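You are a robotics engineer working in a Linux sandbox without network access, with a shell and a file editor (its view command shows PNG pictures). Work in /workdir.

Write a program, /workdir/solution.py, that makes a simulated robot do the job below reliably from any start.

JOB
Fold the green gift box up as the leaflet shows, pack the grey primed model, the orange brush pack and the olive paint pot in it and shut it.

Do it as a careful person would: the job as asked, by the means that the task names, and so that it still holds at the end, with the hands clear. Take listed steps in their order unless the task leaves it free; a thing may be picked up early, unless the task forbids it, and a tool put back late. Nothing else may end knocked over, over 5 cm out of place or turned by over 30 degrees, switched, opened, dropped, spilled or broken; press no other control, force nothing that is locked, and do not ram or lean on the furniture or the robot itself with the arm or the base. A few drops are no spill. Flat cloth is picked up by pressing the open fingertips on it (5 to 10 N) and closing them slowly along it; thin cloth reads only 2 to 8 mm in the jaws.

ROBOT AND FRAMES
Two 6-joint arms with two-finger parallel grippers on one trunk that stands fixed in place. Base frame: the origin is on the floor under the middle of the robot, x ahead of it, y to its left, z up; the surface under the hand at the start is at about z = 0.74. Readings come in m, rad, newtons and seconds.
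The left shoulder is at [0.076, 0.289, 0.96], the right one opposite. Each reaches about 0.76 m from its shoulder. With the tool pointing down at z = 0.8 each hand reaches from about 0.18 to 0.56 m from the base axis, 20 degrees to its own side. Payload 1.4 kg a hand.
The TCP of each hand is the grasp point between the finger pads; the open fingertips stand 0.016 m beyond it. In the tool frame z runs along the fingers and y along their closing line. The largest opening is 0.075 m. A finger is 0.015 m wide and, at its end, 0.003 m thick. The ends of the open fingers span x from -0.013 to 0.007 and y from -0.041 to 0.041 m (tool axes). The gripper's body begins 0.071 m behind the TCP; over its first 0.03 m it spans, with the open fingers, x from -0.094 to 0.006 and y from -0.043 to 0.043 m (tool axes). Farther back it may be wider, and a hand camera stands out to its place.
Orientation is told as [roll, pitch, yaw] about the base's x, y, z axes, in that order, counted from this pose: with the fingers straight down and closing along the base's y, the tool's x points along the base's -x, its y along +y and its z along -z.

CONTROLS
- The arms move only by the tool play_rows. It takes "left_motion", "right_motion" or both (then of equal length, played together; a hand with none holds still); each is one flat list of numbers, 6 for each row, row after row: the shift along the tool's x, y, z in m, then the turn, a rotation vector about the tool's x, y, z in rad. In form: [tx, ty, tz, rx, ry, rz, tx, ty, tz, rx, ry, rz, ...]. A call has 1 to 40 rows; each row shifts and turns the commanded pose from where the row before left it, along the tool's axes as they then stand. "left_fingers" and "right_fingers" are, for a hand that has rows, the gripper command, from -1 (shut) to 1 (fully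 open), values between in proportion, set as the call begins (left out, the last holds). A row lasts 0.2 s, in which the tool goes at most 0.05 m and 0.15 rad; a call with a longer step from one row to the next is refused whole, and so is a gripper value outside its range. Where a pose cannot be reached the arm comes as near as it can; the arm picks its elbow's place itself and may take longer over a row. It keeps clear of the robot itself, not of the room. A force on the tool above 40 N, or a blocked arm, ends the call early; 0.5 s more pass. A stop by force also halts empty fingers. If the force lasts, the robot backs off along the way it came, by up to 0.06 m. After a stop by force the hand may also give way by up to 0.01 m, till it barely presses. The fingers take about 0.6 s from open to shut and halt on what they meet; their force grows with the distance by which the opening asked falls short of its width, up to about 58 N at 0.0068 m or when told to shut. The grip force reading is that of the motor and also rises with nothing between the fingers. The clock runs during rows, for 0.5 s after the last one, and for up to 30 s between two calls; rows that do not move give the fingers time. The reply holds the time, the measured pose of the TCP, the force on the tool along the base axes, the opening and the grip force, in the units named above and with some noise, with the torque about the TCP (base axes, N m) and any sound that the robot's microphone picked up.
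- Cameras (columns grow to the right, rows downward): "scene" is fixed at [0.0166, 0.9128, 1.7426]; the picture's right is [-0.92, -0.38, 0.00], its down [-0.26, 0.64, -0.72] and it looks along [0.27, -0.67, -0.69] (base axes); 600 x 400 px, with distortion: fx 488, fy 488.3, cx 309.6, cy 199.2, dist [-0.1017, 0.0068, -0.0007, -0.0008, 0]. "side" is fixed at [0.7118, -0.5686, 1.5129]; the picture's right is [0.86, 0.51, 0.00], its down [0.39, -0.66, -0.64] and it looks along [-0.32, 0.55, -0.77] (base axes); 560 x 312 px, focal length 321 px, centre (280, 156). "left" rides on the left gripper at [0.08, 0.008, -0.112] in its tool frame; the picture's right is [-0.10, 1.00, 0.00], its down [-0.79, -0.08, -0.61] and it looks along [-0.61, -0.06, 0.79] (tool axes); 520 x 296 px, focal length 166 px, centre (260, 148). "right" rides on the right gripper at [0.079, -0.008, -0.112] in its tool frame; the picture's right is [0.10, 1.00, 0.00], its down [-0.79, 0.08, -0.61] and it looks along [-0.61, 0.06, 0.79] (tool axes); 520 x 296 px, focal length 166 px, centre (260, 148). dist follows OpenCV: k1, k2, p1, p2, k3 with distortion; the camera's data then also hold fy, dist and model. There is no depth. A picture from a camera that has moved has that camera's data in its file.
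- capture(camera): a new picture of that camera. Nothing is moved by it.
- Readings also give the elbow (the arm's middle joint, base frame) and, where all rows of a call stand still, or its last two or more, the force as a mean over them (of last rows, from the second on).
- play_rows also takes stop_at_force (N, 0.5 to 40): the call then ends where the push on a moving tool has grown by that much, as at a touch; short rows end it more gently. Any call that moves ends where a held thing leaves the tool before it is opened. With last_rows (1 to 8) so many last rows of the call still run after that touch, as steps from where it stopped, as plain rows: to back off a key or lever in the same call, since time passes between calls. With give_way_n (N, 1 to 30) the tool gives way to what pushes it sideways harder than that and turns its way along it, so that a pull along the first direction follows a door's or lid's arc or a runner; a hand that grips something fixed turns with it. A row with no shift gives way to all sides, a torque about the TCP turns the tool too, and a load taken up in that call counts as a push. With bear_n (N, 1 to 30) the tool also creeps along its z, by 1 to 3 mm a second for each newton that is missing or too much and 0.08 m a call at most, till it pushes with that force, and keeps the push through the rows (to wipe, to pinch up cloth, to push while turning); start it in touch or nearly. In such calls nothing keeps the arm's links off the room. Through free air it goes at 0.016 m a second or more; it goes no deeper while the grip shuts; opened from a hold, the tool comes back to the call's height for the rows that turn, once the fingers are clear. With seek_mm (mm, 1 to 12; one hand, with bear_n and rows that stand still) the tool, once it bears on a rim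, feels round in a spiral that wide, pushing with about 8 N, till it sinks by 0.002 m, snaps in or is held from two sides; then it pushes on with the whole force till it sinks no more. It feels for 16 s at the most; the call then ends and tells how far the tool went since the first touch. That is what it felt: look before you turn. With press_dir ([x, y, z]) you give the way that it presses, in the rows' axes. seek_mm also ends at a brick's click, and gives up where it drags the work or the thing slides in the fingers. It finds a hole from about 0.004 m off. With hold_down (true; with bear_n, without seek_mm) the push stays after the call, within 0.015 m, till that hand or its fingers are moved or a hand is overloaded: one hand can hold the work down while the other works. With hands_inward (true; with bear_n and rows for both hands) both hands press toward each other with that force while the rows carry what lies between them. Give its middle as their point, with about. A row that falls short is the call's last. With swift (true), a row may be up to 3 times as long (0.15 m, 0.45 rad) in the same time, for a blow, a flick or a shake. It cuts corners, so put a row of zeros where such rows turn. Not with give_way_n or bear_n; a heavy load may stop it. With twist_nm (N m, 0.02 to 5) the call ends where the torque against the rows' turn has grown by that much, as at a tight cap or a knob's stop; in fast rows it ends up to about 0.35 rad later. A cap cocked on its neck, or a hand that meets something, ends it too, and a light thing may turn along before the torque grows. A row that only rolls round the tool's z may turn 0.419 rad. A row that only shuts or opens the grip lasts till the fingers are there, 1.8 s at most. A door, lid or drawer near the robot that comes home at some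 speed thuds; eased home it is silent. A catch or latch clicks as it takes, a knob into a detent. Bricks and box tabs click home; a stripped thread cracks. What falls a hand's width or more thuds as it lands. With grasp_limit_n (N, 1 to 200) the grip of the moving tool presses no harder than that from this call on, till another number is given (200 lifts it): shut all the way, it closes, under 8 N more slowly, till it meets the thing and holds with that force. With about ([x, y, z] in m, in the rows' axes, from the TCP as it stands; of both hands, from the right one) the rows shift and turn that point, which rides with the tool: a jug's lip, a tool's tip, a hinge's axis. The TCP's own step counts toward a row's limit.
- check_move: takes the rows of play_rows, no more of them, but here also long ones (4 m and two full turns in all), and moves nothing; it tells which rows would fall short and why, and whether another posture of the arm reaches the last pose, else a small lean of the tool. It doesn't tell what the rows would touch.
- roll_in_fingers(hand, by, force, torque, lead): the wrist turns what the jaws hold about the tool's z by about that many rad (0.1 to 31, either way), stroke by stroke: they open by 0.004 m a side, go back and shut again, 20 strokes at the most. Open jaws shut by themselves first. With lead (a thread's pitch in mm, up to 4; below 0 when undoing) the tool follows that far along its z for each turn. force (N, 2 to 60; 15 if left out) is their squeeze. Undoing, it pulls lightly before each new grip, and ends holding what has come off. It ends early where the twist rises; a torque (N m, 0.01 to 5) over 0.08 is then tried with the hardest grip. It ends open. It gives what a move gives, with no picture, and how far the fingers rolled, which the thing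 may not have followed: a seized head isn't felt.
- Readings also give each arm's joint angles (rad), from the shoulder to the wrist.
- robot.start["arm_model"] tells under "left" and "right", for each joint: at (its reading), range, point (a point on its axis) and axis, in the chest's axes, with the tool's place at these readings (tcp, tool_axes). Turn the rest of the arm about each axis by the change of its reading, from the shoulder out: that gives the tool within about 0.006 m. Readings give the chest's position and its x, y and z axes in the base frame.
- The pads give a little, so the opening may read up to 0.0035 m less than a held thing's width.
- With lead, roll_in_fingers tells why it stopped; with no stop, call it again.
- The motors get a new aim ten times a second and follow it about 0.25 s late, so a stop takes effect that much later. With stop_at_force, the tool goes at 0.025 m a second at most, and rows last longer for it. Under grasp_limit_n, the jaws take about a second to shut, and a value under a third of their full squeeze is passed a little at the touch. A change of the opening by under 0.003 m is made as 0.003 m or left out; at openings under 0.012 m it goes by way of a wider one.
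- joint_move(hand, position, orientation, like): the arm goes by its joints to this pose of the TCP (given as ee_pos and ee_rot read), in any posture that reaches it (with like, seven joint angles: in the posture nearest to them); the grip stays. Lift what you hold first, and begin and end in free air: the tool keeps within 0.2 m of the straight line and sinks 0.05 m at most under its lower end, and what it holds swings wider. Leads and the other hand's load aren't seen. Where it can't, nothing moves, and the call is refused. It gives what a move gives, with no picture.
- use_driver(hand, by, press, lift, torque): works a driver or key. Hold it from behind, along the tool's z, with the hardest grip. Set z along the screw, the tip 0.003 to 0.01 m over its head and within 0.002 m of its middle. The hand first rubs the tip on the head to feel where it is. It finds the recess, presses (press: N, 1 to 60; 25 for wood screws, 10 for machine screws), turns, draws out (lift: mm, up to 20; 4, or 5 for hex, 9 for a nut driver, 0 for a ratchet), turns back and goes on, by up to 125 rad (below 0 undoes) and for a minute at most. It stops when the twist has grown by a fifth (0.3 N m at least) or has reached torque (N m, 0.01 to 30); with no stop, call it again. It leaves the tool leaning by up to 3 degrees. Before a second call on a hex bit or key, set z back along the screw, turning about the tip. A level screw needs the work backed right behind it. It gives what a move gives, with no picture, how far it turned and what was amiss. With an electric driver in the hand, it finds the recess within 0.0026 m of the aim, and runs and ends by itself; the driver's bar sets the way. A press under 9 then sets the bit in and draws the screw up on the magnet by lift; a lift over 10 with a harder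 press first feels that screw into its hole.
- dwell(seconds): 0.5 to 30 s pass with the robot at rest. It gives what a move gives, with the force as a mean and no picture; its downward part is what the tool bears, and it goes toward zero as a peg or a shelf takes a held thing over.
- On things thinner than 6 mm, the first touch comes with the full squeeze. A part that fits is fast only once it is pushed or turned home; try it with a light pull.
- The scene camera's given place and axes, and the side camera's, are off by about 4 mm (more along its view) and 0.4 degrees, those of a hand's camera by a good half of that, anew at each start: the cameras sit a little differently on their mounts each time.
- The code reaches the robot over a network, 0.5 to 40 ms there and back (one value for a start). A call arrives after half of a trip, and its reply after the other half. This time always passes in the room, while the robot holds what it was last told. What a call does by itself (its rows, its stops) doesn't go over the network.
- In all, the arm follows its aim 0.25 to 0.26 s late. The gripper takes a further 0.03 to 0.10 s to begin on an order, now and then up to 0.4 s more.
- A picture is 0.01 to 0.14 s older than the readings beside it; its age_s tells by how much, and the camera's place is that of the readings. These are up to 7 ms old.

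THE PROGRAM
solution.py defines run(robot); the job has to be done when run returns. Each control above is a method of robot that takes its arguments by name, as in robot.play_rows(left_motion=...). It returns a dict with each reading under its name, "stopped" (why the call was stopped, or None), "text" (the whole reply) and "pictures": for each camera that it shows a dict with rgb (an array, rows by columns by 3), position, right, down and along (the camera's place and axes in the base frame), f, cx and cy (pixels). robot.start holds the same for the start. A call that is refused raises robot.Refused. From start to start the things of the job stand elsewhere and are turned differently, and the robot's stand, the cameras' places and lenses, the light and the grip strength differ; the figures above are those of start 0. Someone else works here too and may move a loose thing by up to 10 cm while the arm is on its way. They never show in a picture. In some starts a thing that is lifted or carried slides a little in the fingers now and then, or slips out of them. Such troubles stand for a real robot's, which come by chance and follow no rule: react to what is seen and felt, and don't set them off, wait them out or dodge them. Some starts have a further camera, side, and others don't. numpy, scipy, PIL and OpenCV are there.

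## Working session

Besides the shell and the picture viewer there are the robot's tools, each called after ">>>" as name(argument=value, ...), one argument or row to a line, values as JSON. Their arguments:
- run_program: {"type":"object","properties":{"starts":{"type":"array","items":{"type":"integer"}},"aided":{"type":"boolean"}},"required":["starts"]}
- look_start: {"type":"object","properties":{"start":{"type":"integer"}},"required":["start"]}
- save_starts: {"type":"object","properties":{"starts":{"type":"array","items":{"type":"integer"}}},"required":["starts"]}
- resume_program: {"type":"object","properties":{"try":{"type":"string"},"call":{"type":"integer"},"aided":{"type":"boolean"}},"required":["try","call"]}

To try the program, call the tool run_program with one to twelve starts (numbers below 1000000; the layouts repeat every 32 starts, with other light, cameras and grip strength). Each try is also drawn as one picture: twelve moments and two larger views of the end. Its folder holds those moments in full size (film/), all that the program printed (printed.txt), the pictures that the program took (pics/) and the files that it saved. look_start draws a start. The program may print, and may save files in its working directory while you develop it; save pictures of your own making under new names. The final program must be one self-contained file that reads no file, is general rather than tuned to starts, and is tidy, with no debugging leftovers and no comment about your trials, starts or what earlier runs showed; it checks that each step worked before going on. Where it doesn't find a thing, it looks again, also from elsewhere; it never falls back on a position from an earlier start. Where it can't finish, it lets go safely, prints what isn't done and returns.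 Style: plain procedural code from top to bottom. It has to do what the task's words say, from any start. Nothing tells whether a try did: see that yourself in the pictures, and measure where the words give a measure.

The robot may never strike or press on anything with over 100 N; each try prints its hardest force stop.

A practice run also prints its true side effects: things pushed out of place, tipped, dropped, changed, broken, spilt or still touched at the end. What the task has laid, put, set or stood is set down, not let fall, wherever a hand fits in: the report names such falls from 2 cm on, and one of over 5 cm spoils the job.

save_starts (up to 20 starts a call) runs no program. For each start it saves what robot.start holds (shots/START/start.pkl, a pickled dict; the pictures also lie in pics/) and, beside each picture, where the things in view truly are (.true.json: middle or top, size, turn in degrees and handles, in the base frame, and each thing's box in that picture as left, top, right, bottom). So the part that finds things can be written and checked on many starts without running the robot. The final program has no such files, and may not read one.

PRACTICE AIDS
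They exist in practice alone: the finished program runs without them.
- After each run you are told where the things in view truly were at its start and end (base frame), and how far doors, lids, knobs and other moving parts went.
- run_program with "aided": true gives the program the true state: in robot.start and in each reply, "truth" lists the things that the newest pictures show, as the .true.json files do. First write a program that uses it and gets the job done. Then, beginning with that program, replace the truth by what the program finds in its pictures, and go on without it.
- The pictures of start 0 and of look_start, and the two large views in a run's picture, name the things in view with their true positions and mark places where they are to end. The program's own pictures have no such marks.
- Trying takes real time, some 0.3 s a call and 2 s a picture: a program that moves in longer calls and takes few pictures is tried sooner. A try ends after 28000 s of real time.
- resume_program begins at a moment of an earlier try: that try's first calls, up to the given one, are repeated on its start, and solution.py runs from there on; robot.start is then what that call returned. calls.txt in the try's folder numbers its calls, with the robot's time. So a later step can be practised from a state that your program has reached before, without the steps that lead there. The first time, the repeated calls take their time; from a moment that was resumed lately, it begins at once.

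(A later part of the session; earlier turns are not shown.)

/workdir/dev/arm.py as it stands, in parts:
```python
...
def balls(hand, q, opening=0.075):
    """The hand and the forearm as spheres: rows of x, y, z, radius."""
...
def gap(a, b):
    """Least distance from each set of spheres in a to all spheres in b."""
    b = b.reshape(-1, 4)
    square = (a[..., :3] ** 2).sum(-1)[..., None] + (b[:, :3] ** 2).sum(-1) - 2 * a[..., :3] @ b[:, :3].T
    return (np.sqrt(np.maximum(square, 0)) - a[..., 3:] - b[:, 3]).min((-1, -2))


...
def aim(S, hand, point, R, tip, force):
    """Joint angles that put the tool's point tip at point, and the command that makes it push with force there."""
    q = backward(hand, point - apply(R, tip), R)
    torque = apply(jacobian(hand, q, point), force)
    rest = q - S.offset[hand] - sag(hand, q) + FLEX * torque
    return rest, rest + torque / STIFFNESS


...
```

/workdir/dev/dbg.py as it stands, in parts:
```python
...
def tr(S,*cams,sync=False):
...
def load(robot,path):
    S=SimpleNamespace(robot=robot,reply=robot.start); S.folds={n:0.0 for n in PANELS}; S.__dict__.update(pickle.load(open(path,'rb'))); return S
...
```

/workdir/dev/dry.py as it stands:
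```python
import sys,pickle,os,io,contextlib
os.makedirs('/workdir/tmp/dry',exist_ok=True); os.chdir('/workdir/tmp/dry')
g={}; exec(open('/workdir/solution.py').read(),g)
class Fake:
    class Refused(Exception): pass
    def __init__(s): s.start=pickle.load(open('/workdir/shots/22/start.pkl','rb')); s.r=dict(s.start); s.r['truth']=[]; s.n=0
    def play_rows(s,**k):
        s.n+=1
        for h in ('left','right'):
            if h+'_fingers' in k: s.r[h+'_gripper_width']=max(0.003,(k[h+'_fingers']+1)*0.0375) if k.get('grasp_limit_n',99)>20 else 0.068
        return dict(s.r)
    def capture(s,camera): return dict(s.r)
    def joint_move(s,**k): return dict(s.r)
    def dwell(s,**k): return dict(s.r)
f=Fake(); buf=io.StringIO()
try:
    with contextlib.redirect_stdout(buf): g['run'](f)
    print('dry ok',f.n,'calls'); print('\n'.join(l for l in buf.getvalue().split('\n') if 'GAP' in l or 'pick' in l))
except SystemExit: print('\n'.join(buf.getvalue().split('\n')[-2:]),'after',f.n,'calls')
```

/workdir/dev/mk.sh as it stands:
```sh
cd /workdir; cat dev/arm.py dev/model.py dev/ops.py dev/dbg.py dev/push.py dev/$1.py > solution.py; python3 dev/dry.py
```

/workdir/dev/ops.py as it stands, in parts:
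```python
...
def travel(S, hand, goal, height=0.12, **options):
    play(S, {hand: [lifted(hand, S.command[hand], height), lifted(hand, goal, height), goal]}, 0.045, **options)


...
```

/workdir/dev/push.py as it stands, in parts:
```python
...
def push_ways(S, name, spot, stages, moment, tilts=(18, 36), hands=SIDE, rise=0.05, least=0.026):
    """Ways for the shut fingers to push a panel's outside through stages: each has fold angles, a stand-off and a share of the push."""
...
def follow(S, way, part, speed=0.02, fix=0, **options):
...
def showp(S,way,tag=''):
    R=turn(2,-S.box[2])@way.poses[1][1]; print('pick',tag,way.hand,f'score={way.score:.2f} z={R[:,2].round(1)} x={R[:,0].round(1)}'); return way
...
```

>>> resume_program(
  try="054_start22",
  call=165,
  aided=true,
)

```text
start 22: the program ran to its end; ended at 333 s after 50 calls; force stops 0; side effects: gift is still touched; picture: runs/055_start22/film.png
truly, at the start (base frame, m): green gift box middle [0.38, 0.076, 0.741], turned 2.0 degrees; grey primed model middle [0.477, -0.145, 0.757], turned -62.0 degrees; green gift box inside top [0.38, 0.078, 0.743], turned 2.0 degrees; orange brush pack middle [0.321, -0.212, 0.75], turned 0.0 degrees; olive paint pot middle [0.309, -0.15, 0.756], turned -64.0 degrees; green gift box left side middle [0.264, 0.073, 0.741], turned to 0.0 degrees (shut 90.0, open 0.0); green gift box left back ear middle [0.261, 0.173, 0.741], turned to 0.0 degrees (shut 90.0, open 0.0); green gift box back wall middle [0.377, 0.177, 0.741], turned to -0.0 degrees (shut 90.0, open 0.0); green gift box inner wall middle [0.384, -0.081, 0.741], turned to -0.0 degrees (shut 90.0, open 0.0); green gift box wall top middle [0.383, -0.053, 0.741], turned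 to -0.0 degrees (shut 90.0, open 0.0); green gift box left front ear middle [0.267, -0.03, 0.741], turned to -0.0 degrees (shut 90.0, open 0.0); green gift box front wall middle [0.383, -0.025, 0.741], turned to -0.0 degrees (shut 90.0, open 0.0); green gift box left lid wing middle [0.268, 0.273, 0.741], turned to 0.0 degrees (shut 90.0, open 0.0); green gift box lid middle [0.374, 0.273, 0.741], turned to 0.0 degrees (shut 90.0, open 0.0); green gift box right side middle [0.496, 0.079, 0.741], turned to 0.0 degrees (shut 90.0, open 0.0); green gift box right back ear middle [0.493, 0.18, 0.741], turned to 0.0 degrees (shut 90.0, open 0.0)
truly, at the end (base frame, m): green gift box middle [0.395, 0.066, 0.741], turned 11.0 degrees; grey primed model middle [0.477, -0.145, 0.757], turned -62.0 degrees; green gift box inside top [0.395, 0.068, 0.743], turned 11.0 degrees; orange brush pack middle [0.321, -0.212, 0.75], turned 0.0 degrees; olive paint pot middle [0.309, -0.15, 0.756], turned -64.0 degrees; green gift box inner wall middle [0.426, -0.087, 0.742], turned to -0.3 degrees (shut 90.0, open 0.0); green gift box back wall middle [0.375, 0.166, 0.741], turned to 0.0 degrees (shut 90.0, open 0.0); green gift box wall top middle [0.421, -0.06, 0.742], turned to -0.5 degrees (shut 90.0, open 0.0); green gift box left back ear middle [0.297, 0.131, 0.776], turned to 69.2 degrees (shut 90.0, open 0.0); green gift box left side middle [0.292, 0.046, 0.762], turned to 56.3 degrees (shut 90.0, open 0.0); green gift box front wall middle [0.415, -0.033, 0.742], turned to 0.8 degrees (shut 90.0, open 0.0); green gift box left front ear middle [0.331, -0.03, 0.777], turned to 72.0 degrees (shut 90.0, open 0.0); green gift box right back ear middle [0.458, 0.164, 0.775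], turned to 67.5 degrees (shut 90.0, open 0.0); green gift box right side middle [0.496, 0.087, 0.763], turned to 61.6 degrees (shut 90.0, open 0.0); green gift box right front ear middle [0.49, -0.001, 0.776], turned to 67.7 degrees (shut 90.0, open 0.0); green gift box lid middle [0.356, 0.26, 0.741], turned to -0.0 degrees (shut 90.0, open 0.0)
truly, parts that move: green gift box left side turns from 90 (shut) to 0 (open) degrees: 0 at the start, 0 to 84.3 on the way, 56.3 at the end; green gift box left back ear turns from 90 (shut) to 0 (open) degrees: 0 at the start, 0 to 130.5 on the way, 69.2 at the end; green gift box back wall turns from 90 (shut) to 0 (open) degrees: -0 at the start, -0 to 0.8 on the way, 0 at the end; green gift box inner wall turns from 90 (shut) to 0 (open) degrees: -0 at the start, -0.3 to 8.9 on the way, -0.3 at the end; green gift box wall top turns from 90 (shut) to 0 (open) degrees: -0 at the start, -0.5 to 9.6 on the way, -0.5 at the end; green gift box left front ear turns from 90 (shut) to 0 (open) degrees: -0 at the start, -0 to 134.5 on the way, 72 at the end; green gift box front wall turns from 90 (shut) to 0 (open) degrees: -0 at the start, -2.9 to 7.7 on the way, 0.8 at the end; green gift box left lid wing turns from 90 (shut) to 0 (open) degrees: 0 at the start, 0 to 1.4 on the way, 1.3 at the end

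pick  left shift=0 flip=1 lean=0 score=1.00 
pick  right shift=0 flip=1 lean=0 score=1.00 
box [0.397 0.055] 8.199494033597123
pick right front ear right score=1.00 z=[ 0.2  0.2 -1. ] x=[-0.4  0.9  0.1]
pick  left shift=0 flip=-1 lean=0 score=1.00 
pick 1.0 (0.04, 0.16)
r 1:5 d=[1 2 1] F=[-1 0 0]   RS=75 RF=79
r 5:7 d=[2 0 2] F=[0 1 -1]   RS=61 RF=127
r 7:None d=[-1 -2 -6] F=[-1 -1 2]   RF=68

time 309.6
pick  right shift=-15 flip=-1 lean=12 score=1.00 
pick  left shift=0 flip=1 lean=-36 score=1.00 
pick 0.9309383797537701 [-0.1  -0.02  0.  ]
 r [101 0 0 -12] d=[-1 -5 0] F=[-8 0 -2] w=41 o=46  
 r [98 0 26 -8] d=[-2 -6 2] F=[-8 0 0] w=41 o=53   FW=8 WT=10 IW=9
 r [84 0 58 -3] d=[-51 1 0] F=[0 -1 1] w=40 o=6   FW=1 WT=-0 IW=-0
 r [59 0 84 2] d=[-48 -1 -9] F=[0 0 0] w=40 o=2  
 r [59 0 84 2] d=[-48 -1 -9] F=[0 0 0] w=40 o=2  
 r [92 0 43 -5] d=[-24 0 2] F=[0 0 -1] w=40 o=3  
 r [115 0 53 -5] d=[0 0 -1] F=[0 0 1] w=40 o=1
```

```bash
cd /workdir; tail -1 runs/055_start22/calls.txt; cat > dev/e26.py <<'E'
def run(robot):
    S=load(robot,'/workdir/runs/055_start22/g.pkl'); print(tr(S,'side',sync=True))
    name='right front ear'; sn='right side'; a=S.folds[sn]; H=S.H
    for top,wait in ((128,25),(128,25),(150,2),(150,25),(170,3)):
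        stages=[({name:t,sn:a+da},off,sh) for t,da,off,sh in ((60,0,0.012,0),(80,0,0,1),(105,0,0,1),(125,0,0,1),(top,0,0,1),(125,0,0,0.4),(100,0,0,0.4),(70,0,0.008,0))]
        ways=[w for w in push_ways(S,name,(0.112,-0.117),stages,0.05,hands=['right'],least=0.02)]
        ways=[w for w in ways if gap(H.spheres,balls('right',np.concatenate(aim(S,'right',*w.poses)),0))>0.01]
        if not ways: print('pick none',top); continue
        w=showp(S,ways[0]); travel(S,'right',aim(S,'right',*w.poses)[1][0],opening=0)
        follow(S,w,slice(1,6),speed=0.012,fix=1); robot.dwell(seconds=wait); print(top,wait,tr(S,'side','right'),S.folds[name],end=' -> ')
        follow(S,w,slice(6,None),speed=0.03); tr(S,'side','right'); print(S.folds[name],S.folds[sn])
    robot.dwell(seconds=30); tr(S,'side','right'); print(S.folds[name])
E
time sh dev/mk.sh e26
```

```text
215 333.3 s capture
dry ok 20 calls
pick  right score=1.00 z=[ 0.3 -0.  -1. ] x=[-0.9  0.1 -0.3]
pick  right score=1.00 z=[ 0.3 -0.  -1. ] x=[-0.9  0.1 -0.3]
pick  right score=1.00 z=[ 0.2  0.2 -1. ] x=[-1.   0.2 -0.2]
pick  right score=1.00 z=[ 0.2  0.2 -1. ] x=[-1.   0.2 -0.2]
pick  right score=0.97 z=[ 0.2  0.2 -1. ] x=[-0.9 -0.3 -0.3]
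real	0m2.491s
user	0m2.245s
sys	0m0.235s
```

>>> resume_program(
  try="055_start22",
  call=215,
  aided=true,
)

```text
start 22: the program ran to its end; ended at 485 s after 49 calls; force stops 0; side effects: gift is still touched; picture: runs/056_start22/film.png
truly, at the start (base frame, m): green gift box middle [0.38, 0.076, 0.741], turned 2.0 degrees; grey primed model middle [0.477, -0.145, 0.757], turned -62.0 degrees; green gift box inside top [0.38, 0.078, 0.743], turned 2.0 degrees; orange brush pack middle [0.321, -0.212, 0.75], turned 0.0 degrees; olive paint pot middle [0.309, -0.15, 0.756], turned -64.0 degrees; green gift box left side middle [0.264, 0.073, 0.741], turned to 0.0 degrees (shut 90.0, open 0.0); green gift box left back ear middle [0.261, 0.173, 0.741], turned to 0.0 degrees (shut 90.0, open 0.0); green gift box back wall middle [0.377, 0.177, 0.741], turned to -0.0 degrees (shut 90.0, open 0.0); green gift box inner wall middle [0.384, -0.081, 0.741], turned to -0.0 degrees (shut 90.0, open 0.0); green gift box wall top middle [0.383, -0.053, 0.741], turned to -0.0 degrees (shut 90.0, open 0.0); green gift box left front ear middle [0.267, -0.03, 0.741], turned to -0.0 degrees (shut 90.0, open 0.0); green gift box front wall middle [0.383, -0.025, 0.741], turned to -0.0 degrees (shut 90.0, open 0.0); green gift box left lid wing middle [0.268, 0.273, 0.741], turned to 0.0 degrees (shut 90.0, open 0.0); green gift box lid middle [0.374, 0.273, 0.741], turned to 0.0 degrees (shut 90.0, open 0.0); green gift box right side middle [0.496, 0.079, 0.741], turned to 0.0 degrees (shut 90.0, open 0.0); green gift box right back ear middle [0.493, 0.18, 0.741], turned to 0.0 degrees (shut 90.0, open 0.0)
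truly, at the end (base frame, m): green gift box middle [0.397, 0.063, 0.741], turned 11.0 degrees; grey primed model middle [0.477, -0.145, 0.757], turned -62.0 degrees; green gift box inside top [0.396, 0.064, 0.743], turned 11.0 degrees; orange brush pack middle [0.321, -0.212, 0.75], turned 0.0 degrees; olive paint pot middle [0.309, -0.15, 0.756], turned -64.0 degrees; green gift box right front ear middle [0.488, 0.009, 0.778], turned to 95.6 degrees (shut 90.0, open 0.0); green gift box back wall middle [0.377, 0.162, 0.741], turned to 0.0 degrees (shut 90.0, open 0.0); green gift box left back ear middle [0.299, 0.128, 0.776], turned to 69.1 degrees (shut 90.0, open 0.0); green gift box left side middle [0.293, 0.042, 0.762], turned to 56.4 degrees (shut 90.0, open 0.0); green gift box front wall middle [0.416, -0.037, 0.742], turned to 0.8 degrees (shut 90.0, open 0.0); green gift box wall top middle [0.422, -0.064, 0.742], turned to -0.5 degrees (shut 90.0, open 0.0); green gift box right back ear middle [0.462, 0.161, 0.776], turned to 67.5 degrees (shut 90.0, open 0.0); green gift box inner wall middle [0.427, -0.091, 0.742], turned to -0.3 degrees (shut 90.0, open 0.0); green gift box left front ear middle [0.332, -0.034, 0.777], turned to 72.0 degrees (shut 90.0, open 0.0); green gift box right side middle [0.499, 0.083, 0.762], turned to 58.2 degrees (shut 90.0, open 0.0); green gift box lid middle [0.359, 0.256, 0.741], turned to -0.0 degrees (shut 90.0, open 0.0)
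truly, parts that move: green gift box left side turns from 90 (shut) to 0 (open) degrees: 0 at the start, 0 to 56.4 on the way, 56.4 at the end; green gift box left back ear turns from 90 (shut) to 0 (open) degrees: 0 at the start, 0 to 69.3 on the way, 69.1 at the end; green gift box back wall turns from 90 (shut) to 0 (open) degrees: -0 at the start, -0 to -0 on the way, 0 at the end; green gift box inner wall turns from 90 (shut) to 0 (open) degrees: -0 at the start, -0.3 to 8.9 on the way, -0.3 at the end; green gift box wall top turns from 90 (shut) to 0 (open) degrees: -0 at the start, -0.5 to 9.6 on the way, -0.5 at the end; green gift box left front ear turns from 90 (shut) to 0 (open) degrees: -0 at the start, -0 to 72.3 on the way, 72 at the end; green gift box front wall turns from 90 (shut) to 0 (open) degrees: -0 at the start, -0 to 7.7 on the way, 0.8 at the end; green gift box left lid wing turns from 90 (shut) to 0 (open) degrees: 0 at the start, 0 to 1.4 on the way, 1.3 at the end

pick  right score=1.00 z=[ 0.3 -0.  -1. ] x=[-0.9  0.1 -0.3]
128 25  RS=60 RF=121 120.9 -> 69.1 60.3
pick  right score=1.00 z=[ 0.3 -0.  -1. ] x=[-0.9  0.1 -0.3]
128 25  RF=123 122.7 -> 70.9 59.7
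pick  right score=1.00 z=[ 0.2  0.2 -1. ] x=[-1.   0.2 -0.2]
150 2  RF=146 box=[ 1 -2  0 -1] 145.6 -> 82.9 59.3
pick  right score=1.00 z=[ 0.2  0.2 -1. ] x=[-1.   0.2 -0.2]
150 25  RF=146 146.3 -> 87.4 59.0
pick  right score=0.97 z=[ 0.2  0.2 -1. ] x=[-0.9 -0.3 -0.3]
170 3  RS=58 RF=163 162.9 -> 95.6 58.2
95.6
```

```bash
cd /workdir; ls; ls dev; wc -l dev/*.py; cat dev/mk.sh; cat dev/arm.py
```

```text
dev
pics
runs
shots
solution.py
start0
tmp
arm.py
base.py
cal.py
dbg.py
dry.py
e1.py
e10.py
e11.py
e12.py
e13.py
e14.py
e15.py
e16.py
e17.py
e18.py
e19.py
e2.py
e20.py
e21.py
e22.py
e23.py
e24.py
e25.py
e26.py
e3.py
e4.py
e5.py
e6.py
e7.py
e8.py
e9.py
kin.py
mk.sh
model.py
mont.py
ops.py
push.py
vis.py
  254 dev/arm.py
   60 dev/base.py
  185 dev/cal.py
   29 dev/dbg.py
   19 dev/dry.py
   17 dev/e1.py
   21 dev/e10.py
   30 dev/e11.py
   26 dev/e12.py
   14 dev/e13.py
   10 dev/e14.py
   31 dev/e15.py
   17 dev/e16.py
   24 dev/e17.py
   25 dev/e18.py
   17 dev/e19.py
   23 dev/e2.py
    8 dev/e20.py
   12 dev/e21.py
   22 dev/e22.py
   19 dev/e23.py
   13 dev/e24.py
   31 dev/e25.py
   12 dev/e26.py
    2 dev/e3.py
   17 dev/e4.py
   24 dev/e5.py
   23 dev/e6.py
   12 dev/e7.py
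   13 dev/e8.py
   26 dev/e9.py
    2 dev/kin.py
   52 dev/model.py
   15 dev/mont.py
  180 dev/ops.py
   91 dev/push.py
   51 dev/vis.py
 1427 total
cd /workdir; cat dev/arm.py dev/model.py dev/ops.py dev/dbg.py dev/push.py dev/$1.py > solution.py; python3 dev/dry.py
import time, pickle, os
from types import SimpleNamespace
import cv2
import numpy as np
from scipy.optimize import least_squares
from scipy.spatial.transform import Rotation
np.set_printoptions(precision=3, suppress=True, linewidth=200)

TABLE = 0.74
UP = np.array([0.0, 0.0, 1.0])
SIDE = {'left': 1.0, 'right': -1.0}
OTHER = {'left': 'right', 'right': 'left'}
LOW = np.array([-2.5, -1.536, -1.536, -1.536, -1.536, -2.059])
HIGH = np.array([2.5, 2.059, 1.483, 1.536, 1.536, 2.059])
STIFFNESS = np.array([80.0, 80, 80, 10, 10, 10])
FRICTION = np.array([0.6, 0.8, 0.8, 0.08, 0.08, 0.08])
FLEX = np.array([0, 0.0008, 0.0012, 0.010, 0.008, 0])
LINK_WEIGHTS = np.array([1.47, 0.98, 0.47, 0.4, 0.5]) * 9.81
WRIST_TO_TCP = np.array([0.1663, 0, -0.044])
WRIST_TO_TOOL = np.array([[0, 0, 1.0], [0, 1, 0], [-1, 0, 0]])
HAND_BALLS = np.array([(2, 0, 12, 8, 1), (4, 6, -14, 9, 1), (6, 20, -58, 9, 1), (-35, 12, -25, 12, 1), (-78, 22, -56, 11, 1),
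                       (-19, 40, -88, 10, 2), (-80, 31, -85, 14, 2), (-44, 0, -115, 28, 0), (-43, 0, -156, 33, 0),
                       (8, 0, -133, 10, 0), (42, 0, -124, 10, 0), (90, 0, -123, 15, 0)])
FINGER_BALLS = 8


class GiveUp(Exception):
    pass


def turn(axis, angle):
    angle = np.asarray(angle, float)
    M = np.zeros(angle.shape + (3, 3))
    i, j = (axis + 1) % 3, (axis + 2) % 3
    M[..., axis, axis] = 1
    M[..., i, i] = M[..., j, j] = np.cos(angle)
    M[..., j, i] = np.sin(angle)
    M[..., i, j] = -np.sin(angle)
    return M


def apply(M, v):
    return (M @ np.asarray(v, float)[..., None])[..., 0]


def inverse(M):
    return np.swapaxes(M, -1, -2)


def length(v):
    return np.linalg.norm(v, axis=-1)


def wrap(angle):
    return (angle + np.pi) % (2 * np.pi) - np.pi


def shoulder(hand):
    return np.array([0.06, 0.3 * SIDE[hand], 0.96])


def chain(hand, q):
    """TCP position and axes, and each joint's place and frame, for any array of joint angles."""
    R1 = turn(2, q[..., 0])
    R2 = R1 @ turn(1, q[..., 1])
    R3 = R2 @ turn(1, q[..., 2])
    R4 = R3 @ turn(1, q[..., 3])
    R5 = R4 @ turn(2, q[..., 4])
    R6 = R5 @ turn(0, q[..., 5])
    p2 = shoulder(hand) + R1 @ [0.02, 0, 0]
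    p3 = p2 + R2 @ [0, 0, 0.264]
    p4 = p3 + R3 @ [0.245, 0, 0.06]
    p5 = p4 + R4 @ [0.074, 0, 0]
    places = np.stack([shoulder(hand) + 0 * p2, p2, p3, p4, p5, p5], -2)
    axes = np.stack([R1[..., 2], R1[..., 1], R1[..., 1], R1[..., 1], R4[..., 2], R6[..., 0]], -2)
    return p5 + R6 @ WRIST_TO_TCP, R6 @ WRIST_TO_TOOL, places, axes, (R3, R4, R5)


def forward(hand, q):
    return chain(hand, q)[:2]


def backward(hand, p, R):
    """Joint angles for a pose of the TCP."""
    R6 = R @ WRIST_TO_TOOL.T
    w = p - R6 @ WRIST_TO_TCP - shoulder(hand)
    q1 = np.arctan2(w[..., 1], w[..., 0])
    M = turn(2, -q1) @ R6
    q5 = np.arcsin(np.clip(M[..., 1, 0], -1, 1))
    pitch = np.arctan2(-M[..., 2, 0], M[..., 0, 0])
    N = inverse(turn(1, pitch) @ turn(2, q5)) @ M
    x = np.hypot(w[..., 0], w[..., 1]) - 0.02 - 0.074 * np.cos(pitch)
    z = w[..., 2] + 0.074 * np.sin(pitch)
    upper, fore = 0.264, np.hypot(0.245, 0.06)
    bend = np.arccos(np.clip((x * x + z * z - upper ** 2 - fore ** 2) / (2 * upper * fore), -1, 1))
    q2 = np.arctan2(x, z) - np.arctan2(fore * np.sin(bend), upper + fore * np.cos(bend))
    q3 = bend - np.arctan2(0.245, 0.06)
    return np.stack([q1, q2, q3, pitch - q2 - q3, q5, np.arctan2(N[..., 2, 1], N[..., 1, 1])], -1)


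def joint_room(q):
    """Distance (rad) to the nearest joint limit or to the stretched elbow."""
    return np.minimum(np.minimum(q - LOW, HIGH - q).min(-1), 0.5 * (q[..., 2] + 1.1))


def sag(hand, q):
    """Angles by which the joints give under the arm's own weight, unseen by the motors."""
    _, R, P, A, _ = chain(hand, q)
    centres = np.concatenate([(P[..., 1:4, :] + P[..., 2:5, :]) / 2,
                              P[..., 4:5, :] + R[..., None, :, 2] * np.array([[0.02], [0.085]])], -2)
    carried = np.triu(np.ones((6, 5)), -1) * LINK_WEIGHTS
    lever = carried @ centres - carried.sum(1)[:, None] * P
    return FLEX * (lever[..., 0] * A[..., 1] - lever[..., 1] * A[..., 0])


def jacobian(hand, q, point):
    _, _, P, A, _ = chain(hand, q)
    return np.cross(A, point[..., None, :] - P)


def balls(hand, q, opening=0.075):
    """The hand and the forearm as spheres: rows of x, y, z, radius."""
    p, R, P, _, (R3, R4, R5) = chain(hand, q)
    parts = [(p, R, np.array([x, s * (y + 500 * opening * (kind == 1)), z]) / 1000, r / 1000)
             for x, y, z, r, kind in HAND_BALLS for s in ((1, -1) if kind else (1,))]
    parts += [(P[..., 4, :], R5, (0, 0, -0.005), 0.03), (P[..., 4, :], R5, (0, 0, 0.068), 0.036), (P[..., 3, :], R4, (0.015, 0, 0.005), 0.05)]
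    parts += [(P[..., 2, :], R3, (x, 0, z), r) for x, z, r in ((0.22, 0.06, 0.044), (0.16, 0.057, 0.038), (0.1, 0.05, 0.04), (0.04, 0.05, 0.06))]
    return np.stack([np.concatenate([o + M @ v, np.full(o.shape[:-1] + (1,), r)], -1) for o, M, v, r in parts], -2)


def gap(a, b):
    """Least distance from each set of spheres in a to all spheres in b."""
    b = b.reshape(-1, 4)
    square = (a[..., :3] ** 2).sum(-1)[..., None] + (b[:, :3] ** 2).sum(-1) - 2 * a[..., :3] @ b[:, :3].T
    return (np.sqrt(np.maximum(square, 0)) - a[..., 3:] - b[:, 3]).min((-1, -2))


def body_gap(hand, a):
    d = np.maximum([-0.3, -0.433, 0.797] - a[..., :3], a[..., :3] - [0.163, 0.433, 0.87])
    plate = length(np.maximum(d, 0)) + np.minimum(d.max(-1), 0) - a[..., 3]
    return np.minimum(plate.min(-1), gap(a[..., :-3, :], np.array([0.07, 0.3 * SIDE[hand], 0.93, 0.07])))


def read_pose(reply, hand):
    roll, pitch, yaw = reply[hand + '_ee_rot']
    return np.array(reply[hand + '_ee_pos']), turn(2, yaw) @ turn(1, pitch) @ turn(0, roll) @ np.diag([-1.0, 1, -1])


def read_joints(S, hand):
    return backward(hand, *read_pose(S.reply, hand))


def aim(S, hand, point, R, tip, force):
    """Joint angles that put the tool's point tip at point, and the command that makes it push with force there."""
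    q = backward(hand, point - apply(R, tip), R)
    torque = apply(jacobian(hand, q, point), force)
    rest = q - S.offset[hand] - sag(hand, q) + FLEX * torque
    return rest, rest + torque / STIFFNESS


def true_pose(S, hand):
    q = read_joints(S, hand)
    return forward(hand, q + S.offset[hand] + sag(hand, q) - FLEX * STIFFNESS * (S.command[hand] - q))


def felt(S, hand, tip):
    """Where the tool's point tip is, and the force it pushes with, from how far the joints lag."""
    p, R = true_pose(S, hand)
    q = read_joints(S, hand)
    J = jacobian(hand, q + S.offset[hand], p + R @ tip)
    return p + R @ tip, np.linalg.lstsq(J / FRICTION[:, None], STIFFNESS * (S.command[hand] - q) / FRICTION, rcond=None)[0]


def play(S, goals, speed=0.04, still=0, opening=None, **options):
    """Leads the commands of one or both arms through lists of joint angles; False if the robot stopped short."""
    rows = {hand: [] for hand in goals}
    for k, pace in enumerate(np.broadcast_to(speed, max(len(g) for g in goals.values()))):
        ways = {hand: np.linspace(S.command[hand], g[min(k, len(g) - 1)], 9) for hand, g in goals.items()}
        count = 1
        for hand, way in ways.items():
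            p, R = forward(hand, way)
            count = max(count, 8 * length(np.diff(p, axis=0)).max() / pace,
                        8 * Rotation.from_matrix(inverse(R[:-1]) @ R[1:]).magnitude().max() / 0.14)
        for hand, way in ways.items():
            p, R = forward(hand, np.linspace(way[0], way[-1], int(np.ceil(count)) + 1))
            rows[hand] += np.c_[apply(inverse(R[:-1]), np.diff(p, axis=0)), Rotation.from_matrix(inverse(R[:-1]) @ R[1:]).as_rotvec()].tolist()
            S.command[hand] = way[-1]
    for hand in goals:
        rows[hand] += [[0.0] * 6] * still
        if opening is not None:
            options[hand + '_fingers'] = float(np.clip(opening / 0.0375 - 1, -1, 1))
    for k in range(0, len(rows[hand]), 40):
        S.reply = S.robot.play_rows(**{h + '_motion': sum(r[k:k + 40], []) for h, r in rows.items()}, **options)
        if S.reply['stopped'] or any('out of reach' in key for key in S.reply):
            print('STOP', S.reply['stopped'], {k: v for k, v in S.reply.items() if 'reach' in k})
            raise GiveUp('the arm stopped short')
    return True


def strokes(origin, outward, steps, flip, lean):
    """Turns steps beside a line on the table into tool poses.

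    A step is (out, along, up) in mm from the origin, the tool's tilt toward outward in degrees, the place of the
    working point between the fingertips in mm outward, and the push (out, along, up) in N. All else may be arrays."""
    steps = np.array([tuple(s) + (0,) * (8 - len(s)) for s in steps], float)
    axes = turn(2, outward)[..., None, :, :]
    flip, lean = np.asarray(flip, float)[..., None], np.asarray(lean, float)[..., None]
    R = axes @ turn(1, -np.radians(steps[:, 3])) @ turn(0, lean) @ turn(2, -flip * np.pi / 2) @ np.diag([-1.0, 1, -1])
    corner = -0.0015 - 0.0075 * np.clip(R[..., 2, 0] / 0.1, -1, 1)
    tip = np.stack([corner, flip * steps[:, 4] / 1000 + 0 * corner, 0.016 + 0 * corner], -1)
    return np.asarray(origin)[..., None, :] + apply(axes, steps[:, :3] / 1000), R, tip, apply(axes, steps[:, 5:])


def rate(S, hand, poses, opening=0.075, avoid=None, things=None):
    """How well the arm can do each row of poses: 1 is with ease, below 0 is not at all."""
    rest, command = aim(S, hand, *poses)
    both = np.concatenate([rest, command], -2)
    lag = length(forward(hand, rest)[0] - forward(hand, command)[0]).max(-1)
    score = np.minimum(np.minimum(joint_room(both).min(-1) / 0.15, (0.108 - lag) / 0.02), 1)
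    good = np.flatnonzero(score > -0.3)
    spheres, real = balls(hand, both[good], opening), balls(hand, rest[good], opening)
    bulk = real[..., FINGER_BALLS:, :]
    over = (bulk[..., 2] - bulk[..., 3]).min(-1) - poses[0][good][..., 2]
    score[good] = np.minimum(score[good], np.minimum((body_gap(hand, spheres).min(-1) - 0.005) / 0.02, (over.min(-1) - 0.012) / 0.015))
    for k, i in enumerate(good):
        if avoid is not None and score[i] > -0.3:
            score[i] = min(score[i], (gap(spheres[k], avoid).min() - 0.005) / 0.02)
        if things is not None and len(things) and score[i] > -0.3:
            score[i] = min(score[i], gap(real[k], things).min() / 0.008)
    return score


def grid(*lists):
    return [g.ravel() for g in np.meshgrid(*lists, indexing='ij')]


def on_box(S, x, y, z=0.0):
    return np.array([S.box[0], S.box[1], TABLE]) + turn(2, S.box[2]) @ [x, y, z]


def joints_for(S, way, steps):
    return aim(S, way.hand, *strokes(way.origin, way.outward, steps, way.flip, way.lean))


def swept(S, way, steps, opening=0.075):
    return balls(way.hand, np.concatenate(joints_for(S, way, steps)), opening)


def do(S, way, steps, speed=0.02, **options):
    """Plays the steps; gives the working point (mm) and the push (N) at the end, in the steps' own axes."""
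    play(S, {way.hand: joints_for(S, way, steps)[1]}, speed, **options)
    point, force = felt(S, way.hand, strokes(way.origin, way.outward, steps[-1:], way.flip, way.lean)[2][0])
    axes = turn(2, way.outward)
    return (point - way.origin) @ axes * 1000, force @ axes
```

```bash
cd /workdir; cat dev/model.py dev/ops.py
```

```text
HALF_PANELS = {
    'floor': (None, None, [(0, -76.6), (91.4, -76.6), (91.4, 76.6), (0, 76.6)]),
    'side': ('floor', (91.4, 0, 0), [(91.4, -74), (139.5, -74), (139.5, 74), (91.4, 74)]),
    'front ear': ('side', (116, -73.2, -90), [(94, -73.2), (94, -132), (127, -132), (138, -112), (138, -73.2)]),
    'back ear': ('side', (116, 73.2, 90), [(138, 73.2), (138, 111), (127, 131), (94, 131), (94, 73.2)]),
    'front wall': ('floor', (0, -76.6, -90), [(0, -125.7), (91, -125.7), (91, -76.6), (0, -76.6)]),
    'wall top': ('front wall', (0, -125.7, -90), [(0, -132.4), (88, -132.4), (88, -125.7), (0, -125.7)]),
    'inner wall': ('wall top', (0, -132.4, -90), [(0, -178), (33, -178), (34, -181), (66, -181), (67, -178), (85, -178), (88, -132.4), (0, -132.4)]),
    'back wall': ('floor', (0, 76.6, 90), [(0, 76.6), (90, 76.6), (90, 125.6), (0, 125.6)]),
    'lid': ('back wall', (0, 125.6, 90), [(0, 125.6), (87, 125.6), (87, 268.4), (0, 268.4)]),
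    'wing': ('lid', (87, 212, 0), [(87, 133), (97, 137), (108, 148), (118, 163), (126, 177), (126, 247), (87, 261)]),
    'flap': ('lid', (0, 268.4, 90), [(0, 268.4), (82, 268.4), (70, 309), (0, 309)])}


def make_panels():
    """The blank's panels: parent, a point of the crease, the way outward from it, the outline and points on the face."""
    panels = {}
    for name, (parent, crease, half) in HALF_PANELS.items():
        half = np.array(half) / 1000
        x, y, outward = crease or (0, 0, 0)
        for sign, prefix in ((1, 'right '), (-1, 'left ')) if half[0, 0] else ((1, ''),):
            outline = (half * [sign, 1])[::sign] if prefix else np.r_[half[1:-1], half[-2:0:-1] * [-1, 1]]
            mesh = np.stack(grid(*[np.linspace(a, b, int((b - a) / 0.012) + 2) for a, b in zip(outline.min(0), outline.max(0))]), 1)
            mesh = mesh[[cv2.pointPolygonTest(np.float32(outline * 1000), tuple(p * 1000), True) > -1 for p in mesh]]
            panels[prefix + name] = SimpleNamespace(
                parent=prefix + parent if parent == 'side' else parent, crease=np.array([sign * x / 1000, y / 1000, 0]),
                outward=np.radians(outward + 180 * (sign < 0 and outward == 0)),
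                outline=np.c_[outline, np.zeros(len(outline))], mesh=np.c_[mesh, np.zeros(len(mesh))])
    return panels


PANELS = make_panels()
CARD = 0.0028


def frames(box, folds):
    """For each panel, the turn and the shift that carry its points from the flat blank to the room."""
    placed = {'floor': (turn(2, box[2]), np.array([box[0], box[1], TABLE + CARD / 2]))}
    for name, panel in list(PANELS.items())[1:]:
        R, t = placed[panel.parent]
        fold = turn(2, panel.outward) @ turn(1, -np.radians(folds[name])) @ turn(2, -panel.outward)
        placed[name] = R @ fold, t + R @ (panel.crease - fold @ panel.crease)
    return placed


def raised(S, without=()):
    """Points of the card that stand up from the table, as spheres."""
    points = np.concatenate([PANELS[name].mesh @ R.T + t for name, (R, t) in frames(S.box, S.folds).items() if name not in without])
    points = points[points[:, 2] > TABLE + 0.014]
    return np.c_[points, np.full(len(points), 0.002)]


def arc(angle, radius, *more):
    return (radius * np.cos(np.radians(angle)), 0, 1.4 + radius * np.sin(np.radians(angle))) + more


def home(S, hand):
    return backward(hand, np.array([0.25, 0.42 * SIDE[hand], 0.95]), np.diag([-1.0, 1, -1]))


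def lifted(hand, q, height):
    p, R = forward(hand, q)
    for rise in np.arange(max(TABLE + height - p[2], 0), 0, -0.02):
        up = backward(hand, p + rise * UP, R)
        if joint_room(up) > 0.03:
            return up
    return q


def travel(S, hand, goal, height=0.12, **options):
    play(S, {hand: [lifted(hand, S.command[hand], height), lifted(hand, goal, height), goal]}, 0.045, **options)


def park(S, hand):
    travel(S, hand, home(S, hand))


def approach(S, way, step, **options):
    travel(S, way.hand, joints_for(S, way, [step])[1][0], **options)


def touch(S, way, step):
    """Sets the fingertips down gently at a step, and then builds up its push."""
    above = step[:2] + (step[2] + 8,) + step[3:5]
    return do(S, way, [above, above, step[:5] + (0, 0, -4), step], (0.03, 0.03, 0.004, 0.02))


def resync(S, hand):
    p, R = forward(hand, S.command[hand])
    yaw, pitch, roll = Rotation.from_matrix(R @ np.diag([-1.0, 1, -1])).as_euler('ZYX')
    S.reply = S.robot.joint_move(hand=hand, position=p.tolist(), orientation=[roll, pitch, yaw], like=S.reply[hand + '_joint angles'])


def find_ways(S, hands, origin, outward, steps, shifts=(0,), leans=(0,), opening=0.075, avoid=None, things=None, bonus=0.0, flips=(1, -1)):
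    """All ways to do these steps, the best first: the hand, a shift along the line, the camera's side and a lean."""
    shift, flip, lean = grid(np.array(shifts) / 1000, flips, np.radians(leans))
    origins = origin + shift[:, None] * turn(2, outward)[:, 1]
    ways = []
    for hand in hands:
        score = rate(S, hand, strokes(origins, outward, steps, flip, lean), opening, avoid, things)
        ways += [SimpleNamespace(hand=hand, origin=origins[k], outward=outward, flip=flip[k], lean=lean[k], shift=shift[k], steps=steps, opening=opening,
                                 score=score[k], merit=score[k] - 0.4 * abs(lean[k]) - 2 * abs(shift[k]) + bonus) for k in range(len(score))]
    return sorted(ways, key=lambda way: -way.merit)


def find_holds(S, hand, spots, lines, push, things, opening=0.06, ends=None):
    """Ways to press on the card with fingers that lie along one of lines, the best first; with ends, to slide there too."""
    k, line, flip, lean = grid(np.arange(len(spots)), np.arange(len(lines)), (1, -1), np.radians([-36, -18, 0, 18, 36]))
    outward = np.array(lines)[line]
    poses = strokes(spots[k], outward, [(0, 0, 50, 0), (0, 0, 3, 0)] + [(0, 0, 3, 0), (0, 0, 50, 0)] * (ends is not None), flip, lean)
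    poses[3][:, 1:3] = push
    if ends is not None:
        poses[0][:, 2:] += (ends - spots)[k, None]
    score = rate(S, hand, poses, opening, None, things)
    merit = score - 0.3 * np.abs(lean) - 0.1 * (line > 0)
    order = [i for i in np.argsort(-merit) if score[i] > -0.2]
    spheres = balls(hand, np.concatenate(aim(S, hand, *[a[order, 1:3] for a in poses]), 1), opening).reshape(len(order), -1, 4) if order else []
    return [SimpleNamespace(hand=hand, origin=spots[k[i]], spot=k[i], outward=outward[i], flip=flip[i], lean=lean[i], shift=0, spheres=s, opening=opening,
                            push=tuple(push @ turn(2, outward[i])), score=score[i], merit=merit[i]) for i, s in zip(order, spheres)]


def hold(S, way):
    approach(S, way, (0, 0, 60, 0), opening=way.opening, grasp_limit_n=30)
    touch(S, way, (0, 0, 3, 0, 0, 0, 0, way.push[2]))
    if any(way.push[:2]):
        do(S, way, [(0, 0, 3, 0, 0) + way.push], 0.03)


def unhold(S, way):
    do(S, way, [(0, 0, 3, 0, 0, 0, 0, way.push[2]), (0, 0, 3, 0), (0, 0, 50, 0)], 0.03)
    park(S, way.hand)


def plan_slide(S, goal, spots, push=11):
    """Two holds, well apart, with which the hands can slide the card to goal."""
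    here, there = [np.array([[box[0], box[1], TABLE] + turn(2, box[2]) @ [x, y, 0] for x, y in spots]) for box in (S.box, goal)]
    holds = {}
    for hand in SIDE:
        best = {}
        for way in find_holds(S, hand, here, np.arange(4) * np.pi / 4, np.array([0, 0, -push]), raised(S), 0.0, there):
            best.setdefault(way.spot, way)
        holds[hand] = list(best.values())
    pairs = [(min(a.merit, b.merit, (gap(a.spheres, b.spheres) - 0.02) / 0.03) + 3 * min(length(a.origin - b.origin), 0.25), i, j)
             for i, a in enumerate(holds['left']) for j, b in enumerate(holds['right']) if length(a.origin - b.origin) > 0.11]
    _, i, j = max(pairs)
    return holds['left'][i], holds['right'][j]


def slide(S, goal, spots):
    ways = plan_slide(S, goal, spots)
    goals = {}
    for way in ways:
        hold(S, show(way))
        x, y = spots[way.spot]
        path = np.array([[box[0], box[1], TABLE] + turn(2, box[2]) @ [x, y, 0] for box in np.linspace(S.box, goal, 6)])
        path = (path - way.origin) @ turn(2, way.outward) * 1000
        heading = np.gradient(path, axis=0)
        drag = -0.42 * way.push[2] * heading / np.maximum(length(heading), 2)[:, None]
        steps = [(p[0], p[1], 3, 0, 0, f[0], f[1], way.push[2]) for p, f in zip(path, drag)]
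        goals[way.hand] = joints_for(S, way, steps + [steps[-1][:5] + way.push, steps[-1][:5], steps[-1][:2] + (50, 0)])[1]
    play(S, goals, [0.015] + [0.006] * 5 + [0.015, 0.025, 0.03])
    S.box = np.array(goal, float)


def with_holder(S, ways, held, holds, offset=1.0):
    """The best pair of a way and a hold by the other hand that lies within offset of the way's line of push."""
    best, top = None, -1.0
    for way in ways[:150]:
        if way.merit + 1 < top or way.score < -0.2:
            continue
        along = turn(2, way.outward)[:, 1]
        near = [h for h in holds[OTHER[way.hand]] if abs((h.origin - way.origin) @ along) <= offset and way.merit + h.merit > top][:120]
        if near:
            room = (gap(np.array([h.spheres for h in near]), swept(S, way, held(way), way.opening)) - 0.008) / 0.016
            scores = np.minimum([h.score for h in near], room)
            total = way.merit + np.array([h.merit - h.score for h in near]) + scores + 2 * np.minimum(np.minimum(scores, way.score) - 0.4, 0)
            if total.max() > top:
                top, best = total.max(), (way, near[total.argmax()], min(way.score, scores[total.argmax()]))
    return best


def crease_of(S, name):
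    panel = PANELS[name]
    return on_box(S, *panel.crease[:2]), S.box[2] + panel.outward


def pinch_steps(width):
    """The inner fingertip stands on the card and the outer one lifts the edge as the hand tilts."""
    x = width - 67
    return [(x, 0, 45, -3, -38), (x, 0, 3, -3, -38, 0, 0, -24), (x + 2, 0, 3, -3, -35, -5, 0, -24), (x + 2, 0, 3, 11, -35, -5, 0, -24),
            (x + 3, 0, 3, 22, -34, -5, 0, -20)]


def pinch(S, name, width, shifts):
    steps = pinch_steps(width)
    things = raised(S, [name] + [n for n, p in PANELS.items() if p.parent == name])
    way = show(find_ways(S, SIDE, *crease_of(S, name), steps, shifts, (-24, -12, 0, 12, 24), 0.075, None, things)[0])
    park(S, OTHER[way.hand])
    approach(S, way, steps[0], opening=0.075, grasp_limit_n=200)
    touch(S, way, steps[1])
    D(S, way, steps[2:3], opening=0.064, still=1)
    D(S, way, steps[2:3], opening=0, grasp_limit_n=11, still=3)
    D(S, way, steps[3:4], still=0)
    D(S, way, steps[4:], still=6)
    D(S, way, [steps[4][:5] + (0, 0, -10), steps[4][:5], (width - 64, 0, 50, 0, -38)], opening=0.075)
    return way


def lift_steps(width, tilt, Q=10):
    """The outer fingertip slides over the table under the raised edge and sweeps the flap up."""
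    steps = [(width + 12, 0, 0, tilt, 25, 0, 0, -4), (width, 0, 0, tilt, 25, -5, 0, -4), (width - 1, 0, 0, tilt, 25, -Q, 0, -2)]
    for angle, push, lift in ((12, Q, 1.5), (22, Q, 1.5), (35, Q - 1, 0.5), (48, Q - 2, 0)):
        steps.append((width * np.cos(np.radians(angle)) - 1, 0, width * np.sin(np.radians(angle)) - 5 - angle / 8, tilt, 25, -push, 0, lift))
    return steps + [arc(62, width - 12, tilt, 25, -7, 0, -1), arc(80, width - 17, tilt / 2, 25, -6.5, 0, 0)]


def plan_raise(S, name, width, shifts, depths, push=19):
    origin, outward = crease_of(S, name)
    axes, things = turn(2, outward), raised(S, [name] + [n for n, p in PANELS.items() if p.parent == name])
    ways = []
    for ramp in (-24, -16, -9):
        lift = lift_steps(width, ramp)
        steps = [(width + 12, 0, 50, ramp, 25)] + [lift[i] for i in (0, 2, 4, 6, 8)] + [arc(85, 30, -5)]
        for way in find_ways(S, SIDE, origin, outward, steps, shifts, range(-36, 37, 12), 0.05, None, things, -0.015 * ramp):
            way.ramp = ramp
            ways.append(way)
    ways.sort(key=lambda way: -way.merit)
    spots = np.array([origin + axes @ [-depth, along, 0] for depth in depths for along in (-0.035, 0, 0.035)])
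    holds = {hand: find_holds(S, hand, spots, outward + np.radians([90, 40, 140]), axes @ [5, 0, -push], things) for hand in SIDE}
    return with_holder(S, ways, lambda way: way.steps[2:], holds, 0.026)
```

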